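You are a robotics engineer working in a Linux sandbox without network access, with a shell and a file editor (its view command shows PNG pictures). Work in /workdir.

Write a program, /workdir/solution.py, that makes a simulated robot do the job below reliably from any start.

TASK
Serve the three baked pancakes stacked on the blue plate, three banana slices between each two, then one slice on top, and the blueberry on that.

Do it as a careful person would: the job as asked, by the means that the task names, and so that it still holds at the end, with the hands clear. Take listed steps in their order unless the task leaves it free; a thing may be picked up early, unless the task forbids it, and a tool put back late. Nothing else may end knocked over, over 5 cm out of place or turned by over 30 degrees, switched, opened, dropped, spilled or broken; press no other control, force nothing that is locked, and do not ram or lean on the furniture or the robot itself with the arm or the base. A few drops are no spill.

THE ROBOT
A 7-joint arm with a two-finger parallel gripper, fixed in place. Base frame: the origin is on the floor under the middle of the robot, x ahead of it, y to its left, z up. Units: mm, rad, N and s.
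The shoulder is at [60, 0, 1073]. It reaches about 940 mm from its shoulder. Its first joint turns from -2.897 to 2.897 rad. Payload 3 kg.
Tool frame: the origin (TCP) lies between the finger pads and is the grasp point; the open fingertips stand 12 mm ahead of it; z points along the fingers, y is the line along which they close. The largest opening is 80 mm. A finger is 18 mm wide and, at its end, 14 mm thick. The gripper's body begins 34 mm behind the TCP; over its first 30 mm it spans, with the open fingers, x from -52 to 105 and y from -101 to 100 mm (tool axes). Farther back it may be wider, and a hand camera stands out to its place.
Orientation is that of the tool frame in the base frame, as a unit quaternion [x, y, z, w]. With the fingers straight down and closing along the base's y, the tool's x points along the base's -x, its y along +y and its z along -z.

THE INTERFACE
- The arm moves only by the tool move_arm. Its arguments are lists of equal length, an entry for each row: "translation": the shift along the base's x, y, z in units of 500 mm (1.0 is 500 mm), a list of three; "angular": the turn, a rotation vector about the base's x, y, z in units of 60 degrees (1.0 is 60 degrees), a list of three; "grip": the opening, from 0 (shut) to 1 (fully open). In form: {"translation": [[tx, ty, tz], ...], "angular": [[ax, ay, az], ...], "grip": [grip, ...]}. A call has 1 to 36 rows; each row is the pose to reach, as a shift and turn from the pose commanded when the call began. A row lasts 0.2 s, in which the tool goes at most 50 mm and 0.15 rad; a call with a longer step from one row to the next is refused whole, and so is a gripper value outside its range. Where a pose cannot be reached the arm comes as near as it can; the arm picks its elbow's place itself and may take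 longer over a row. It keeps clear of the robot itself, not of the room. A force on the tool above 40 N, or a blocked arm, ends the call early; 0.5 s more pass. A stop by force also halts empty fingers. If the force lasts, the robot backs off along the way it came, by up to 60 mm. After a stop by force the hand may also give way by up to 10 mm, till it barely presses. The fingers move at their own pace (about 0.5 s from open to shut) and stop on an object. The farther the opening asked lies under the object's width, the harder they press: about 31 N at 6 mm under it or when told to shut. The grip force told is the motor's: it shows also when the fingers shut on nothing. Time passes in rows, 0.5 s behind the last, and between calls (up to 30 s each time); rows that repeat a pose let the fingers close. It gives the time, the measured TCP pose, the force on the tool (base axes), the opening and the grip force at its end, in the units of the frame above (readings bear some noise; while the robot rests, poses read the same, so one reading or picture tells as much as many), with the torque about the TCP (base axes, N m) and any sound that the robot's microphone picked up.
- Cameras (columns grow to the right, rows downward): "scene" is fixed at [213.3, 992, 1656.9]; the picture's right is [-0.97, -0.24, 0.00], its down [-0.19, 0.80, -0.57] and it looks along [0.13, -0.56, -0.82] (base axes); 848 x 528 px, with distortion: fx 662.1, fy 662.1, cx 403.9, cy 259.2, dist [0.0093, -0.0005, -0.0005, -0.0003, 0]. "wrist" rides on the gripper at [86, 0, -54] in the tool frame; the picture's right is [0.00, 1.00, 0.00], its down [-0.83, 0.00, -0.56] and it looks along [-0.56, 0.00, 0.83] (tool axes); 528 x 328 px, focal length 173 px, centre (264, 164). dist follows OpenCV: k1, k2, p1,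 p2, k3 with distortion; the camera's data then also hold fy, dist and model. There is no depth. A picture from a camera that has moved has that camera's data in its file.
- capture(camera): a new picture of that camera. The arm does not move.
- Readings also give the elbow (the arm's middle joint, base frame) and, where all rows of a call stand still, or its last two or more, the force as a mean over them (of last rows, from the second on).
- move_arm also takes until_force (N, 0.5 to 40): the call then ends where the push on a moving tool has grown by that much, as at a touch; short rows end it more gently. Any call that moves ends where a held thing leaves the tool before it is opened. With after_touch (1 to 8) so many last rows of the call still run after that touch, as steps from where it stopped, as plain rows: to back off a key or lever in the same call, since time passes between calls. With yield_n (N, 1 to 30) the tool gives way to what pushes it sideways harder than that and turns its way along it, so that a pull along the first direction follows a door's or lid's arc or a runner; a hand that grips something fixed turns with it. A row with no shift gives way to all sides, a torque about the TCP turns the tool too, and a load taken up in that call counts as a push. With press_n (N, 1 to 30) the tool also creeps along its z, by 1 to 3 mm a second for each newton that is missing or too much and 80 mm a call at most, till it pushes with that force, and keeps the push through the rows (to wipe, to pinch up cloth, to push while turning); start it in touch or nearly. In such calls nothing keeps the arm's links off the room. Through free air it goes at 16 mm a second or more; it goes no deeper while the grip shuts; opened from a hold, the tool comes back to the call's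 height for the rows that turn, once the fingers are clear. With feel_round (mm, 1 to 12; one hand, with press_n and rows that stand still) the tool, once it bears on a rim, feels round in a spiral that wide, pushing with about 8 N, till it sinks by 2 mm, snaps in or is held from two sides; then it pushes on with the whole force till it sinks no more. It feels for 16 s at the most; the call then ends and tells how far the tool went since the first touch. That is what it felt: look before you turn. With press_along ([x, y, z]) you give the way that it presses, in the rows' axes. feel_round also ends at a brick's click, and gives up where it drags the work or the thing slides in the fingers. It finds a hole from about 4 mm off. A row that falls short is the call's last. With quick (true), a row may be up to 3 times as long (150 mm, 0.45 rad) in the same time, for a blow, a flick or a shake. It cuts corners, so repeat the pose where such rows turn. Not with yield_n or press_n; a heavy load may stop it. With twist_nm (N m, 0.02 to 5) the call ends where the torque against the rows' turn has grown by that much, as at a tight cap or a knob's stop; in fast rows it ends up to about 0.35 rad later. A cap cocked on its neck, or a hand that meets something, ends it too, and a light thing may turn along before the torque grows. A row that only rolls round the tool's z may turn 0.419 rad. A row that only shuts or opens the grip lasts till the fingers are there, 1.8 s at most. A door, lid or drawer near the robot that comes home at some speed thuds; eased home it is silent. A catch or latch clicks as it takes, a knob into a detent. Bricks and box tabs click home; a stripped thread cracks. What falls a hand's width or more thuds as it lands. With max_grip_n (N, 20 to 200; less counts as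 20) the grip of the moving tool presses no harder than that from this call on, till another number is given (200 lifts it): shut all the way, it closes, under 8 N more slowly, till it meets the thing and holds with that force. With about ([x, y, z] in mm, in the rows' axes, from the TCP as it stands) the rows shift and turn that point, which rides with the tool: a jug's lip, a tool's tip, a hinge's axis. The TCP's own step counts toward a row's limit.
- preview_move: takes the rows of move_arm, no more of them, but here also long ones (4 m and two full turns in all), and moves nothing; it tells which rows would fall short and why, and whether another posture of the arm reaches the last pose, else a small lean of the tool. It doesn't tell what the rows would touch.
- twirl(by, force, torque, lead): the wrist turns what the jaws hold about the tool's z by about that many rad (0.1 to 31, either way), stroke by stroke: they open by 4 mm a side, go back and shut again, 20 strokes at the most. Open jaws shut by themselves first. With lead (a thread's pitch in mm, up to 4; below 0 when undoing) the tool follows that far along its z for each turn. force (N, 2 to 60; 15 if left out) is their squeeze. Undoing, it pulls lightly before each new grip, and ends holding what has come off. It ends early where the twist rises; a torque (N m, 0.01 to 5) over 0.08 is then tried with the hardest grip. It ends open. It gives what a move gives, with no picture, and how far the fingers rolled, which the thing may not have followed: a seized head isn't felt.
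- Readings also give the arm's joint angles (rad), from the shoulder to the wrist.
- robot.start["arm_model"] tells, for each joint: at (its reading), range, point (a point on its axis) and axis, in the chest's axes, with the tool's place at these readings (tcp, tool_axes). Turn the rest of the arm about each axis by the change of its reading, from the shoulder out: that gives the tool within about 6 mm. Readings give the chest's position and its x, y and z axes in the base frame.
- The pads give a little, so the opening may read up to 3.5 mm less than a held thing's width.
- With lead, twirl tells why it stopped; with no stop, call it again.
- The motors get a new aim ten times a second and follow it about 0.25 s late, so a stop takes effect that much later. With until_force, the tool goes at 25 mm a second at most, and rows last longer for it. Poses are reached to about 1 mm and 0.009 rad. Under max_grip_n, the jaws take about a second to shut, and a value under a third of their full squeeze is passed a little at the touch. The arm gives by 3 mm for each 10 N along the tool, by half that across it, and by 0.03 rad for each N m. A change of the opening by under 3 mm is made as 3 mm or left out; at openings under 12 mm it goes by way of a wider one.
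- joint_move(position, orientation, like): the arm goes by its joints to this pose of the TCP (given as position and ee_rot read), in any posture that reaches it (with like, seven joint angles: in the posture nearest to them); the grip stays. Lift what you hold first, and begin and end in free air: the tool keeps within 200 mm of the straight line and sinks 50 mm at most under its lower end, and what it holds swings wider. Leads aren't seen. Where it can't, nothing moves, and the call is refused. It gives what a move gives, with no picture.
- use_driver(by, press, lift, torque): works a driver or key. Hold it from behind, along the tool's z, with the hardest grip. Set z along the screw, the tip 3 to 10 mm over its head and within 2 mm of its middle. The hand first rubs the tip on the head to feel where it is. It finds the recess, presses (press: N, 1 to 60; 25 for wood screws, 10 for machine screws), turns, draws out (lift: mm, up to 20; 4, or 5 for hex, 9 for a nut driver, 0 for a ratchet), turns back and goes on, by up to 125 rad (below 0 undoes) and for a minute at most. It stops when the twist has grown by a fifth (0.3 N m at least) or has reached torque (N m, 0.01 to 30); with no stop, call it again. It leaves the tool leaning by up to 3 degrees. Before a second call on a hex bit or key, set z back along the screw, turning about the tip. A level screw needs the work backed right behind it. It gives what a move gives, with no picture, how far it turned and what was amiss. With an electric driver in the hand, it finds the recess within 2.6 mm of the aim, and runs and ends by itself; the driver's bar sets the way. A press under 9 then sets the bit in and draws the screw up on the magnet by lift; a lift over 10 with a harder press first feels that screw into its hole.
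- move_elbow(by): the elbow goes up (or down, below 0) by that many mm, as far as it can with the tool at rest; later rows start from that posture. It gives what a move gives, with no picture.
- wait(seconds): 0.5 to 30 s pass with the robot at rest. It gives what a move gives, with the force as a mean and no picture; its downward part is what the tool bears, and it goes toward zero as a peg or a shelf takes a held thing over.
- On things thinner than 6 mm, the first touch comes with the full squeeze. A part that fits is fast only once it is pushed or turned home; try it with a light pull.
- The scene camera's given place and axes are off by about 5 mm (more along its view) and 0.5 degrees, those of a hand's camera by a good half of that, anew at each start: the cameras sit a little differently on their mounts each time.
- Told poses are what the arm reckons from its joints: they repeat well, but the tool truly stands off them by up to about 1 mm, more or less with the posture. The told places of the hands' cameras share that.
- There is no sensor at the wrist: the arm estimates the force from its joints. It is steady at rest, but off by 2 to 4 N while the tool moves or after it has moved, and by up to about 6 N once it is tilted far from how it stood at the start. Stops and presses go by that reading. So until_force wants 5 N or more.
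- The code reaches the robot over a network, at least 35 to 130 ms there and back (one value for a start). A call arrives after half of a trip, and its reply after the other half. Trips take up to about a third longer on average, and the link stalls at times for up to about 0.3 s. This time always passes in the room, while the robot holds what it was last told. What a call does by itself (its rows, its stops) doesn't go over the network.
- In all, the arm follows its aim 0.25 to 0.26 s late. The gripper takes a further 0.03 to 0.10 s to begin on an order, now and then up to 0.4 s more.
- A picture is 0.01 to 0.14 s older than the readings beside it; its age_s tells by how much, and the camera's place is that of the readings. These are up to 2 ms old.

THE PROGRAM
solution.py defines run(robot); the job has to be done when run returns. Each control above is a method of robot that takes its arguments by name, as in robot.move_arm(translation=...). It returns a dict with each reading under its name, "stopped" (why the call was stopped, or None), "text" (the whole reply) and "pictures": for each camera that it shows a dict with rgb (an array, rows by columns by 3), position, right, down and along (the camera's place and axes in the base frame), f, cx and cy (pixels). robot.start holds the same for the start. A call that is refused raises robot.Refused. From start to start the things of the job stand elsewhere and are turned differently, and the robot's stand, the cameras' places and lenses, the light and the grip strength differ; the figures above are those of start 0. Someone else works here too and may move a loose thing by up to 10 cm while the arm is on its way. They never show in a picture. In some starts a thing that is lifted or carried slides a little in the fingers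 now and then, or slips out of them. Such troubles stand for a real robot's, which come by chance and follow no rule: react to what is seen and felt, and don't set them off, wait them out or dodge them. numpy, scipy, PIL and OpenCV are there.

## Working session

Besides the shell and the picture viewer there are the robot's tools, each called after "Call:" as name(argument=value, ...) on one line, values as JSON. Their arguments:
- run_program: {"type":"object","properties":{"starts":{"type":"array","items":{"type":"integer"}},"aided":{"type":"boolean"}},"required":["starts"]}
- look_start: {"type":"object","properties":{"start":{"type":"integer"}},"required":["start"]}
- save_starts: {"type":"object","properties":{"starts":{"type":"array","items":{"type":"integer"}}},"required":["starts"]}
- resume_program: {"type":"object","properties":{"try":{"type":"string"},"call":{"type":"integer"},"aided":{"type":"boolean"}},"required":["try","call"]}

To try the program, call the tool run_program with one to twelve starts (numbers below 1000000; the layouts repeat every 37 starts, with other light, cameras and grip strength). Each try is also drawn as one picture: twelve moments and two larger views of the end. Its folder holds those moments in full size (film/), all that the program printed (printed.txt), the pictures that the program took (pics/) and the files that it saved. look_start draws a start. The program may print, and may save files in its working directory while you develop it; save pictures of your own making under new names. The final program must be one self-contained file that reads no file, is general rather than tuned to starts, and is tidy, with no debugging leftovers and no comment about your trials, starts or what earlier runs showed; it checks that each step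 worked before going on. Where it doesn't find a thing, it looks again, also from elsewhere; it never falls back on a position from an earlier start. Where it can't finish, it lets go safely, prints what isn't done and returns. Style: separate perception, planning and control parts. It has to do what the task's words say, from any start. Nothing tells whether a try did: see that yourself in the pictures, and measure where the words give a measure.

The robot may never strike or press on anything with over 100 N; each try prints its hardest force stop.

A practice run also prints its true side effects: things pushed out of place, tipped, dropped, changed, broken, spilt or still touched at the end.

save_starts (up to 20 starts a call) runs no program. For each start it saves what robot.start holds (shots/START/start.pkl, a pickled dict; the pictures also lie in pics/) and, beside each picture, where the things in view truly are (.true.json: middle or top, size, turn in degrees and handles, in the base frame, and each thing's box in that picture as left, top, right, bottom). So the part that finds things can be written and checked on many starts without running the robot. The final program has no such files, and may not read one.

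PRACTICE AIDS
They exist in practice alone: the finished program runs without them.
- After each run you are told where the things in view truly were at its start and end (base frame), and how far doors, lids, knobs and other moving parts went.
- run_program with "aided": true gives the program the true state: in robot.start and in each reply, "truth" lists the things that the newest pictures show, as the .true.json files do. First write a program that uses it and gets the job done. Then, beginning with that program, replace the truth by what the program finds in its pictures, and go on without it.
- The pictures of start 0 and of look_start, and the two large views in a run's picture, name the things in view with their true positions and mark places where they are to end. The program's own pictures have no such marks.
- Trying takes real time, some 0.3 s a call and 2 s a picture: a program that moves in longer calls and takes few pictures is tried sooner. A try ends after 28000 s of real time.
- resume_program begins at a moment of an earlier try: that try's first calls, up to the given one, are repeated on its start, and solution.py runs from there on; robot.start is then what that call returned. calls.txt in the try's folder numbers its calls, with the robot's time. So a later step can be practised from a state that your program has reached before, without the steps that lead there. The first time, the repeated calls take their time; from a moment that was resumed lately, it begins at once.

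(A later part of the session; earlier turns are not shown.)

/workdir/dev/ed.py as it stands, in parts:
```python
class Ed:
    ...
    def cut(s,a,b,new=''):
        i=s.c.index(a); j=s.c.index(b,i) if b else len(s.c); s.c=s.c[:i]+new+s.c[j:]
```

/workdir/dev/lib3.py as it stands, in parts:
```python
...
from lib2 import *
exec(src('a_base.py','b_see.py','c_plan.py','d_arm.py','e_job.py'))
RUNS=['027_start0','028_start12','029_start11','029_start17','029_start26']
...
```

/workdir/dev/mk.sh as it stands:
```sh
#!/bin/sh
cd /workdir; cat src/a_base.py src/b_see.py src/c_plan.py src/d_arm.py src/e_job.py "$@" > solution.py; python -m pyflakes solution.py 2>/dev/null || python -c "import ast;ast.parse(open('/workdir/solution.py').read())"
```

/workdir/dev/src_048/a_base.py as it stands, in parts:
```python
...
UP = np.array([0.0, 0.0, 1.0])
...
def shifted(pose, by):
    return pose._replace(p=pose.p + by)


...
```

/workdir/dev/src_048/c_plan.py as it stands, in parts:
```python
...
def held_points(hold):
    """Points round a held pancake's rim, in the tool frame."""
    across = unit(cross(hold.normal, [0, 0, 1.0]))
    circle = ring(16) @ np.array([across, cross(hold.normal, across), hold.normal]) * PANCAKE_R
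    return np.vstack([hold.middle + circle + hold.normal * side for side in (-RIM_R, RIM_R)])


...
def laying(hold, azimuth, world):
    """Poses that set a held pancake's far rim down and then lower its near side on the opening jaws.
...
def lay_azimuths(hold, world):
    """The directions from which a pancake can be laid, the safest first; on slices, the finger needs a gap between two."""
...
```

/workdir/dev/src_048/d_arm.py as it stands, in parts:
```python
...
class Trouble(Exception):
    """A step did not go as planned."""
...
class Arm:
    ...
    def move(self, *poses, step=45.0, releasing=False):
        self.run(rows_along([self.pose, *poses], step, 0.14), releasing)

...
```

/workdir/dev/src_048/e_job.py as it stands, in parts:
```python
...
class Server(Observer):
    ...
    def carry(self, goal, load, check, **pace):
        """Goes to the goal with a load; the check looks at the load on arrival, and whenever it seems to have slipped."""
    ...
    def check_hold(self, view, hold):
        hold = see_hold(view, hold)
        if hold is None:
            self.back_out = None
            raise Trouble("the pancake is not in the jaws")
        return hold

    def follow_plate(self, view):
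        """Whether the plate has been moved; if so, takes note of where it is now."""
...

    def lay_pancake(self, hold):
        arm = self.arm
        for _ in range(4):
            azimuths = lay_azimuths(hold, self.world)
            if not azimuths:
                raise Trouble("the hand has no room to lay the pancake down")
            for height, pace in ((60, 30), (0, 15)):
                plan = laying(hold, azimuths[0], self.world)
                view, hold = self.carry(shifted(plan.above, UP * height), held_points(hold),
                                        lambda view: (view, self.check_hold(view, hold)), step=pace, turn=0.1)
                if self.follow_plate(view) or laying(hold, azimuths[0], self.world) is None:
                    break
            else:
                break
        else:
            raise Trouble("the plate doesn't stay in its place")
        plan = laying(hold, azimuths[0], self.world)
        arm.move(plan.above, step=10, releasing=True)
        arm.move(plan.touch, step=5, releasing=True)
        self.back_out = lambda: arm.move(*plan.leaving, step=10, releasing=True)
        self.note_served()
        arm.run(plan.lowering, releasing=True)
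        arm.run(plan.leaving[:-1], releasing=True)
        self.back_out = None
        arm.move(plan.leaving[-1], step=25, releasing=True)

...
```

```bash
cd /workdir && cat > dev/t21.py <<'E'
import glob,numpy as np,pickle,sys
R=[]
for d in sorted(glob.glob('/workdir/runs/04[6-9]*')):
    if '7715' in d: continue
    w=[tuple(map(float,x.split('/'))) for x in open(d+'/closes.txt').read().split()]
    L=pickle.load(open(d+'/log.pkl','rb'))
    pre=[]
    for a,b in zip(L,L[1:]):
        oa,ob=a['pose'][2],b['pose'][2]
        if ('take_pancake' in a['tag'] and 'take_pancake' in b['tag'] and oa>15) or ('expect/move_fruit' in a['tag'] and 'carry/move_fruit' in b['tag']):
            k=L.index(a) if False else None
            pre.append((oa,ob,a['t']))
    if len(pre)!=len(w): print(d,len(pre),len(w)); continue
    for (oa,ob,t),(r,f) in zip(pre,w):
        least=12.5 if oa<24 else 15 if oa<36 else 29.6
        aim=oa-np.floor(oa-least)
        R.append((least,oa,aim,r,ob,f))
        if abs(r-aim)>0.45 and least!=15 or f>8: print(d[-14:],t,least,oa,round(aim,1),r,ob,f)
R=np.array(R)
for l in(12.5,29.6):
    m=R[:,0]==l; print(l,np.unique(np.round(R[m,3]-R[m,2],1),return_counts=True)); print(np.unique(R[m,1],return_counts=True))
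E
python dev/t21.py; grep -n "" runs/049_start14800/calls.txt | sed -n 1,3p
```

```text
/046_start3776 95.2 29.6 41.9 29.9 30.4 30.8 2.0
/046_start3814 199.6 29.6 42.2 30.2 30.8 30.4 1.4
/046_start3814 310.0 29.6 42.6 29.6 28.5 28.5 1.5
/046_start3852 261.9 29.6 43.7 29.7 30.2 30.2 2.2
/046_start4004 223.6 29.6 41.0 30.0 30.7 30.1 1.6
/046_start4118 238.5 29.6 43.7 29.7 30.2 30.0 0.9
/046_start4118 260.8 29.6 42.0 30.0 30.5 30.5 1.5
/046_start4156 96.0 29.6 42.2 30.2 30.7 30.9 0.8
/046_start4156 246.7 29.6 42.4 30.4 31.1 31.1 1.0
/047_start7438 104.9 29.6 41.9 29.9 30.4 30.4 0.7
/047_start7438 143.4 29.6 41.2 30.2 30.7 30.7 0.8
/047_start7438 220.4 29.6 42.9 29.9 30.4 30.4 0.9
/047_start7438 240.4 29.6 41.2 30.2 30.7 31.0 2.0
/047_start7487 111.2 29.6 41.1 30.1 30.6 30.4 1.1
/047_start7487 130.3 29.6 41.1 30.1 30.6 30.8 0.9
/047_start7487 200.1 29.6 42.2 30.2 30.8 30.8 1.5
/047_start7601 246.5 29.6 43.7 29.7 30.2 30.2 2.4
/047_start7639 207.8 29.6 43.5 30.5 31.1 31.1 1.7
/047_start7677 335.3 29.6 42.1 30.1 30.7 30.9 2.9
/047_start7753 142.7 29.6 42.2 30.2 31.0 31.0 1.4
/047_start7753 239.0 29.6 43.3 30.3 31.0 31.0 2.1
/047_start7791 241.0 29.6 42.0 30.0 30.5 30.5 1.2
/047_start7829 142.7 29.6 41.2 30.2 30.8 30.8 2.4
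/047_start7829 336.6 29.6 41.8 29.8 30.4 30.2 1.4
048_start11161 126.2 29.6 43.6 29.6 30.1 29.9 1.5
048_start11237 139.7 29.6 41.2 30.2 30.7 30.4 1.9
048_start11248 139.8 29.6 41.6 29.6 30.1 30.1 1.3
048_start11248 211.6 29.6 43.7 29.7 30.2 30.1 0.8
048_start11248 231.2 29.6 41.0 30.0 31.0 31.0 1.7
048_start11293 104.2 29.6 43.2 30.2 30.7 30.7 0.9
048_start11293 124.3 29.6 42.0 30.0 30.5 30.2 0.8
048_start11293 219.8 29.6 43.7 29.7 30.2 30.0 1.0
048_start11293 241.6 29.6 41.0 30.0 30.5 30.5 0.2
048_start11452 330.6 29.6 41.0 30.0 30.8 30.8 1.1
049_start14800 292.2 12.5 17.9 12.9 11.0 12.5 1.1
049_start14838 143.7 29.6 41.0 30.0 30.7 30.7 1.0
049_start14838 241.0 29.6 43.8 29.8 30.7 31.0 3.0
049_start14838 336.5 29.6 42.9 29.9 30.4 30.1 0.5
049_start14952 108.7 29.6 43.5 30.5 31.0 30.7 1.5
049_start14952 250.0 29.6 43.5 30.5 31.0 31.0 1.8
049_start15028 141.6 29.6 41.6 29.6 30.6 30.6 3.3
049_start15104 59.5 12.5 17.7 12.7 13.3 13.3 0.4
049_start15104 136.3 29.6 41.8 29.8 30.3 30.3 0.2
049_start15104 205.8 29.6 41.1 30.1 30.6 30.3 0.7
049_start15104 316.4 29.6 41.8 29.8 30.3 30.3 1.1
049_start15180 264.9 29.6 41.9 29.9 30.4 30.4 1.8
049_start15180 359.2 15 29.9 15.9 15.6 15.6 25.8
12.5 (array([-1.9, -0.1,  0. ,  0.1,  0.2,  0.3,  0.4,  0.6]), array([ 1,  6, 15, 42, 48, 18,  7,  1]))
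(array([17.5, 17.6, 17.7, 17.8, 17.9, 18. , 18.1, 18.2, 18.3, 18.4, 18.5,
       18.6]), array([ 3, 22, 10, 11, 10,  7,  2, 17,  3, 15, 30,  8]))
29.6 (array([-1.1, -0.1,  0. ,  0.1,  0.2,  0.3,  0.4,  0.5,  0.6,  0.7,  0.8,
        0.9,  1. ]), array([ 1,  3, 17, 38, 97, 77, 46, 28,  6,  4,  2,  1,  2]))
(array([40.7, 40.8, 40.9, 41. , 41.1, 41.2, 41.3, 41.4, 41.5, 41.6, 41.7,
       41.8, 41.9, 42. , 42.1, 42.2, 42.3, 42.4, 42.5, 42.6, 42.7, 42.8,
       42.9, 43. , 43.1, 43.2, 43.3, 43.4, 43.5, 43.6, 43.7, 43.8, 43.9]), array([ 2,  5, 15, 35, 13, 15,  6,  6,  7, 23, 10, 19, 24, 19, 10, 13,  6,
        6,  3,  2,  2,  2,  5, 12,  3,  4,  2,  3, 14,  7, 16,  9,  4]))
1:1 0.1 s capture
2:2 0.3 s capture
3:3 0.5 s preview_move
```

```bash
cd /workdir && cat > dev/e4.py <<'E'
import numpy as np, pickle
def run(robot):
    rng=np.random.default_rng(); L=[]
    def g(*ws):
        n=len(ws); o=robot.move_arm(translation=[[0,0,0]]*n,angular=[[0,0,0]]*n,grip=[w/80 for w in ws]); return o['gripper_width'],o['time_s']
    for i in range(150):
        for kind,(top,off) in enumerate(((18,0.3),(16,0.3),(18,0.1))):
            g(35+rng.uniform(0,1))
            a,t0=g(*np.linspace(35,top,5)[1:])
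            ask=a-max(3,np.floor(a-12.5))+off
            b,t1=g(ask)
            L.append((kind,a,ask,b,t1-t0))
        pickle.dump(L,open('g.pkl','wb'))
E
cp dev/e4.py solution.py; grep -l -i "broke" -r runs/*/*.txt runs/*/*.json 2>/dev/null | head; ls runs | head -30 | tr '\n' ' '; ls runs/049_start14800
```

```text
003_start16 004_start16 005_start16 006_start16 007_start16 008_start16 009_start16 010_start16 011_start16 012_start16 013_start1 013_start16 014_start16 015_start16 016_start16 017_start7 018_start16 018_start7 019_start7 020_start7 021_start0 022_start0 023_start0 024_start0 025_start0 026_start0 027_start0 028_start11 028_start12 028_start26 calls.txt
closes.txt
elbow.txt
film
film.png
log.pkl
notes.txt
pics
printed.txt
solution.py
```

Call:
run_program(starts=[0,1,2,3], aided=true)

```text
start 0: the program ran to its end; ended at 1618 s after 1350 calls; force stops 0; side effects: none; picture: runs/050_start0/film.png
truly, at the start (base frame, mm): baked pancake middle [189.0, 703.0, 821.0], turned -43.0 degrees; baked pancake middle [268.0, 629.0, 821.0], turned 27.0 degrees; baked pancake middle [358.0, 715.0, 821.0], turned 97.0 degrees; banana slice middle [630.0, 414.0, 779.0], turned -71.0 degrees; banana slice middle [652.0, 351.0, 779.0], turned -40.0 degrees; banana slice middle [673.0, 289.0, 779.0], turned -9.0 degrees; banana slice middle [697.0, 436.0, 779.0], turned 22.0 degrees; banana slice middle [718.0, 374.0, 779.0], turned 53.0 degrees; banana slice middle [739.0, 311.0, 779.0], turned 84.0 degrees; banana slice middle [793.0, 364.0, 779.0], turned 115.0 degrees; blueberry middle [771.0, 429.0, 778.0], turned -71.0 degrees; blue plate middle [491.0, 566.0, 770.0], turned -28.0 degrees; pancake rack middle [279.0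, 720.0, 787.0], turned -43.0 degrees
truly, at the end (base frame, mm): baked pancake middle [189.0, 703.0, 821.0], turned -43.0 degrees; baked pancake middle [268.0, 629.0, 821.0], turned 27.0 degrees; baked pancake middle [358.0, 715.0, 821.0], turned 97.0 degrees; banana slice middle [630.0, 414.0, 779.0], turned -71.0 degrees; banana slice middle [652.0, 351.0, 779.0], turned -40.0 degrees; banana slice middle [673.0, 289.0, 779.0], turned -9.0 degrees; banana slice middle [697.0, 436.0, 779.0], turned 22.0 degrees; banana slice middle [718.0, 374.0, 779.0], turned 53.0 degrees; banana slice middle [739.0, 311.0, 779.0], turned 84.0 degrees; banana slice middle [793.0, 364.0, 779.0], turned 115.0 degrees; blueberry middle [771.0, 429.0, 778.0], turned -71.0 degrees; blue plate middle [491.0, 566.0, 770.0], turned -28.0 degrees; pancake rack middle [279.0, 720.0, 787.0], turned -43.0 degrees

start 1: the program ran to its end; ended at 1587 s after 1350 calls; force stops 0; side effects: none; picture: runs/050_start1/film.png
truly, at the start (base frame, mm): baked pancake middle [331.0, 745.0, 821.0], turned -29.0 degrees; baked pancake middle [425.0, 692.0, 821.0], turned 41.0 degrees; baked pancake middle [493.0, 796.0, 821.0], turned 111.0 degrees; banana slice middle [619.0, 242.0, 779.0], turned -26.0 degrees; banana slice middle [678.0, 213.0, 779.0], turned 5.0 degrees; banana slice middle [737.0, 184.0, 779.0], turned 36.0 degrees; banana slice middle [649.0, 305.0, 779.0], turned 67.0 degrees; banana slice middle [708.0, 276.0, 779.0], turned 98.0 degrees; banana slice middle [768.0, 247.0, 779.0], turned 129.0 degrees; banana slice middle [768.0, 323.0, 779.0], turned 160.0 degrees; blueberry middle [707.0, 352.0, 778.0], turned -26.0 degrees; blue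 plate middle [514.0, 493.0, 770.0], turned -34.0 degrees; fruit board middle [708.0, 276.0, 766.0], turned -26.0 degrees
truly, at the end (base frame, mm): baked pancake middle [331.0, 745.0, 821.0], turned -29.0 degrees; baked pancake middle [425.0, 692.0, 821.0], turned 41.0 degrees; baked pancake middle [493.0, 796.0, 821.0], turned 111.0 degrees; banana slice middle [619.0, 242.0, 779.0], turned -26.0 degrees; banana slice middle [678.0, 213.0, 779.0], turned 5.0 degrees; banana slice middle [737.0, 184.0, 779.0], turned 36.0 degrees; banana slice middle [649.0, 305.0, 779.0], turned 67.0 degrees; banana slice middle [708.0, 276.0, 779.0], turned 98.0 degrees; banana slice middle [768.0, 247.0, 779.0], turned 129.0 degrees; banana slice middle [768.0, 323.0, 779.0], turned 160.0 degrees; blueberry middle [707.0, 352.0, 778.0], turned -26.0 degrees; blue plate middle [514.0, 493.0, 770.0], turned -34.0 degrees; fruit board middle [708.0, 276.0, 766.0], turned -26.0 degrees

start 2: the program ran to its end; ended at 1632 s after 1350 calls; force stops 0; side effects: none; picture: runs/050_start2/film.png
truly, at the start (base frame, mm): baked pancake middle [99.0, 699.0, 821.0], turned -43.0 degrees; baked pancake middle [179.0, 625.0, 821.0], turned 27.0 degrees; baked pancake middle [269.0, 711.0, 821.0], turned 97.0 degrees; banana slice middle [460.0, 353.0, 779.0], turned -40.0 degrees; banana slice middle [510.0, 311.0, 779.0], turned -9.0 degrees; banana slice middle [561.0, 268.0, 779.0], turned 22.0 degrees; banana slice middle [505.0, 407.0, 779.0], turned 53.0 degrees; banana slice middle [556.0, 364.0, 779.0], turned 84.0 degrees; banana slice middle [606.0, 321.0, 779.0], turned 115.0 degrees; banana slice middle [625.0, 394.0, 779.0], turned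 146.0 degrees; blueberry middle [573.0, 438.0, 778.0], turned -40.0 degrees; blue plate middle [386.0, 576.0, 770.0], turned -52.0 degrees; pancake rack middle [189.0, 716.0, 787.0], turned -43.0 degrees; fruit board middle [556.0, 364.0, 766.0], turned -40.0 degrees
truly, at the end (base frame, mm): baked pancake middle [99.0, 699.0, 821.0], turned -43.0 degrees; baked pancake middle [179.0, 625.0, 821.0], turned 27.0 degrees; baked pancake middle [269.0, 711.0, 821.0], turned 97.0 degrees; banana slice middle [460.0, 353.0, 779.0], turned -40.0 degrees; banana slice middle [510.0, 311.0, 779.0], turned -9.0 degrees; banana slice middle [561.0, 268.0, 779.0], turned 22.0 degrees; banana slice middle [505.0, 407.0, 779.0], turned 53.0 degrees; banana slice middle [556.0, 364.0, 779.0], turned 84.0 degrees; banana slice middle [606.0, 321.0, 779.0], turned 115.0 degrees; banana slice middle [625.0, 394.0, 779.0], turned 146.0 degrees; blueberry middle [573.0, 438.0, 778.0], turned -40.0 degrees; blue plate middle [386.0, 576.0, 770.0], turned -52.0 degrees; pancake rack middle [189.0, 716.0, 787.0], turned -43.0 degrees; fruit board middle [556.0, 364.0, 766.0], turned -40.0 degrees

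start 3: the program ran to its end; ended at 1549 s after 1350 calls; force stops 0; side effects: none; picture: runs/050_start3/film.png
truly, at the start (base frame, mm): baked pancake middle [118.0, 555.0, 821.0], turned -64.0 degrees; baked pancake middle [165.0, 457.0, 821.0], turned 6.0 degrees; baked pancake middle [280.0, 504.0, 821.0], turned 76.0 degrees; banana slice middle [600.0, 247.0, 779.0], turned -47.0 degrees; banana slice middle [645.0, 199.0, 779.0], turned -16.0 degrees; banana slice middle [690.0, 151.0, 779.0], turned 15.0 degrees; banana slice middle [652.0, 295.0, 779.0], turned 46.0 degrees; banana slice middle [697.0, 247.0, 779.0], turned 77.0 degrees; banana slice middle [742.0, 198.0, 779.0], turned 108.0 degrees; banana slice middle [769.0, 269.0, 779.0], turned 139.0 degrees; blueberry middle [723.0, 319.0, 778.0], turned -47.0 degrees; blue plate middle [456.0, 355.0, 770.0], turned -129.0 degrees; pancake rack middle [208.0, 538.0, 787.0], turned -64.0 degrees
truly, at the end (base frame, mm): baked pancake middle [118.0, 555.0, 821.0], turned -64.0 degrees; baked pancake middle [165.0, 457.0, 821.0], turned 6.0 degrees; baked pancake middle [280.0, 504.0, 821.0], turned 76.0 degrees; banana slice middle [600.0, 247.0, 779.0], turned -47.0 degrees; banana slice middle [645.0, 199.0, 779.0], turned -16.0 degrees; banana slice middle [690.0, 151.0, 779.0], turned 15.0 degrees; banana slice middle [652.0, 295.0, 779.0], turned 46.0 degrees; banana slice middle [697.0, 247.0, 779.0], turned 77.0 degrees; banana slice middle [742.0, 198.0, 779.0], turned 108.0 degrees; banana slice middle [769.0, 269.0, 779.0], turned 139.0 degrees; blueberry middle [723.0, 319.0, 778.0], turned -47.0 degrees; blue plate middle [456.0, 355.0, 770.0],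 turned -129.0 degrees; pancake rack middle [208.0, 538.0, 787.0], turned -64.0 degrees
```

```bash
cd /workdir && sh dev/mk.sh && cat > dev/t22.py <<'E'
import glob,numpy as np,pickle,sys
L=np.array(sum([pickle.load(open(f,'rb')) for f in sorted(glob.glob('/workdir/runs/%s*/g.pkl'%sys.argv[1]))],[]))
for k in np.unique(L[:,0]):
    m=L[L[:,0]==k]; step=np.round(m[:,1]-m[:,2]); d=np.round(m[:,3]-(m[:,1]-step),1)
    print(k,dict(zip(*[x.tolist() for x in np.unique(d,return_counts=True)])))
    print('  before',dict(zip(*[x.tolist() for x in np.unique(np.round(m[:,1]),return_counts=True)])))
    print('  dt',dict(zip(*[x.tolist() for x in np.unique(np.round(m[:,4],1),return_counts=True)])))
    for r in m[np.abs(d)>0.7][:8]: print('    ',r.round(1).tolist())
E
python dev/t22.py 050; cat runs/00[3-9]*/printed.txt | cut -c1-170 | head -40
```

```text
0.0 {-0.2: 52, -0.1: 276, 0.0: 72, 0.1: 122, 0.2: 63, 0.3: 14, 0.9: 1}
  before {17.0: 12, 18.0: 569, 19.0: 19}
  dt {0.7: 5, 0.8: 198, 0.9: 66, 1.0: 266, 1.1: 49, 1.2: 8, 1.3: 7, 1.4: 1}
     [0.0, 18.4, 13.7, 14.3, 0.8]
1.0 {-0.2: 91, -0.1: 59, 0.0: 334, 0.1: 81, 0.3: 28, 0.9: 7}
  before {15.0: 22, 16.0: 562, 17.0: 16}
  dt {0.7: 3, 0.8: 192, 0.9: 13, 1.0: 1, 1.2: 30, 1.3: 284, 1.4: 75, 1.5: 1, 1.6: 1}
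     [1.0, 16.7, 13.0, 13.6, 1.3]
     [1.0, 16.7, 13.0, 13.6, 1.4]
     [1.0, 16.7, 13.0, 13.6, 1.4]
     [1.0, 16.7, 13.0, 13.6, 0.8]
     [1.0, 16.7, 13.0, 13.6, 1.3]
     [1.0, 16.7, 13.0, 13.6, 1.3]
     [1.0, 16.7, 13.0, 13.6, 1.4]
2.0 {-0.2: 49, -0.1: 275, -0.0: 74, 0.1: 122, 0.2: 67, 0.3: 13}
  before {17.0: 18, 18.0: 564, 19.0: 18}
  dt {0.7: 2, 0.8: 179, 0.9: 68, 1.0: 268, 1.1: 62, 1.2: 16, 1.3: 3, 1.4: 2}
[{'name': 'baked pancake', 'centre': [137.0, 775.0, 821.0], 'size': [104.0, 104.0, 12.0], 'yaw': -55.0, 'tilt': 0, 'foot_top_z': [815.0, 827.0]}, {'name': 'baked pancake'
[-0.47 -0.95  1.86  2.11 -0.94  0.17  0.57] 4.764346674119284e-13 0.748777554949373
Traceback (most recent call last):
  File "solution.py", line 96, in run
    A.jump(pre[0]+UP*100,pre[1],q); print(A.last['text']); print(A.last.keys())
    ~~~~~~^^^^^^^^^^^^^^^^^^^^^^^^
  File "solution.py", line 66, in jump
    s.last=s.r.joint_move(position=[float(x) for x in p],orientation=Rot.from_matrix(R).as_quat().tolist(),**kw)
           ~~~~~~~~~~~~~~^^^^^^^^^^^^^^^^^^^^^^^^^^^^^^^^^^^^^^^^^^^^^^^^^^^^^^^^^^^^^^^^^^^^^^^^^^^^^^^^^^^^^^^
Refused: it found no way there; nothing moved
time_s: 3.8
position: [144.4, 647.8, 993.9]
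ee_rot: [0.887, -0.461, 0.0, 0.002]
force: [-1.7, -0.1, 0.2]
wrist_torque: [0.13, -0.12, -0.03]
gripper_width: 80.0
gripper_force: 0.1
joint angles: [0.909, 0.464, 0.614, 1.728, -0.3, 1.051, -0.559]
elbow: [146.2, 187.9, 1324.9]
joints allow a turn about the tool's z of: [2.793, -3.491]
chest position: [0.0, 0.1, 1073.0]
chest axes: [[1.0, 0.0, 0.0001], [0.0, 1.0, 0.0], [-0.0001, 0.0, 1.0]]
dict_keys(['stopped', 'text', 'time_s', 'position', 'ee_rot', 'force', 'wrist_torque', 'gripper_width', 'gripper_force', 'joint angles', 'elbow', "joints allow a turn abo
time_s: 6.8
position: [145.7, 647.5, 943.8]
ee_rot: [0.748, -0.39, 0.245, -0.478]
force: [-6.8, 0.0, -0.2]
wrist_torque: [-0.15, -0.2, -0.73]
gripper_width: 80.0
gripper_force: 0.0
joint angles: [1.367, 0.405, 0.248, 2.063, -1.785, 0.941, 0.801]
```

```bash
cd /workdir && cat dev/ed.py && cat > /tmp/tidy.py <<'E'
import sys; sys.path.insert(0,'dev')
from ed import Ed
with Ed('e_job.py') as e:
    e.cut('    def lay_pancake(self, hold):','        arm.move(plan.above, step=10, releasing=True)','''    def bring_over_stack(self, hold):
        """Carries a pancake to just over its seat; gives how to lay it (None if things have shifted) and the hold."""
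        azimuths = lay_azimuths(hold, self.world)
        if not azimuths:
            raise Trouble("the hand has no room to lay the pancake down")
        plan = laying(hold, azimuths[0], self.world)
        for height, pace in ((60, 30), (0, 15)):
            view, hold = self.carry(shifted(plan.above, UP * height), held_points(hold),
                                    lambda view: (view, self.check_hold(view, hold)), step=pace, turn=0.1)
            plan = None if self.follow_plate(view) else laying(hold, azimuths[0], self.world)
            if plan is None:
                break
        return plan, hold

    def lay_pancake(self, hold):
        """Lets a held pancake down on its seat and draws the finger out from under it."""
        arm = self.arm
        for _ in range(4):
            plan, hold = self.bring_over_stack(hold)
            if plan is not None:
                break
        else:
            raise Trouble("the plate doesn't stay in its place")
''')
E
python /tmp/tidy.py && grep -n "def lay_pancake" -A22 src/e_job.py
```

```text
class Ed:
    def __init__(s,f): s.f='/workdir/src/'+f; s.c=open(s.f).read()
    def __enter__(s): return s
    def __exit__(s,t,*a):
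        if t is None: open(s.f,'w').write(s.c)
    def sub(s,a,b):
        assert s.c.count(a)>=1,a
        s.c=s.c.replace(a,b)
    def cut(s,a,b,new=''):
        i=s.c.index(a); j=s.c.index(b,i) if b else len(s.c); s.c=s.c[:i]+new+s.c[j:]
332:    def lay_pancake(self, hold):
333-        """Lets a held pancake down on its seat and draws the finger out from under it."""
334-        arm = self.arm
335-        for _ in range(4):
336-            plan, hold = self.bring_over_stack(hold)
337-            if plan is not None:
338-                break
339-        else:
340-            raise Trouble("the plate doesn't stay in its place")
341-        arm.move(plan.above, step=10, releasing=True)
342-        arm.move(plan.touch, step=5, releasing=True)
343-        self.back_out = lambda: arm.move(*plan.leaving, step=10, releasing=True)
344-        self.note_served()
345-        arm.run(plan.lowering, releasing=True)
346-        arm.run(plan.leaving[:-1], releasing=True)
347-        self.back_out = None
348-        arm.move(plan.leaving[-1], step=25, releasing=True)
349-
350-    def push_pancake(self, middle, way):
351-        poses = pushing(middle, way, self.world)
352-        if poses is None:
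353-            raise Trouble("the hand has no room to push the pancake")
354-        self.go(shifted(poses[0], UP * 40))
```

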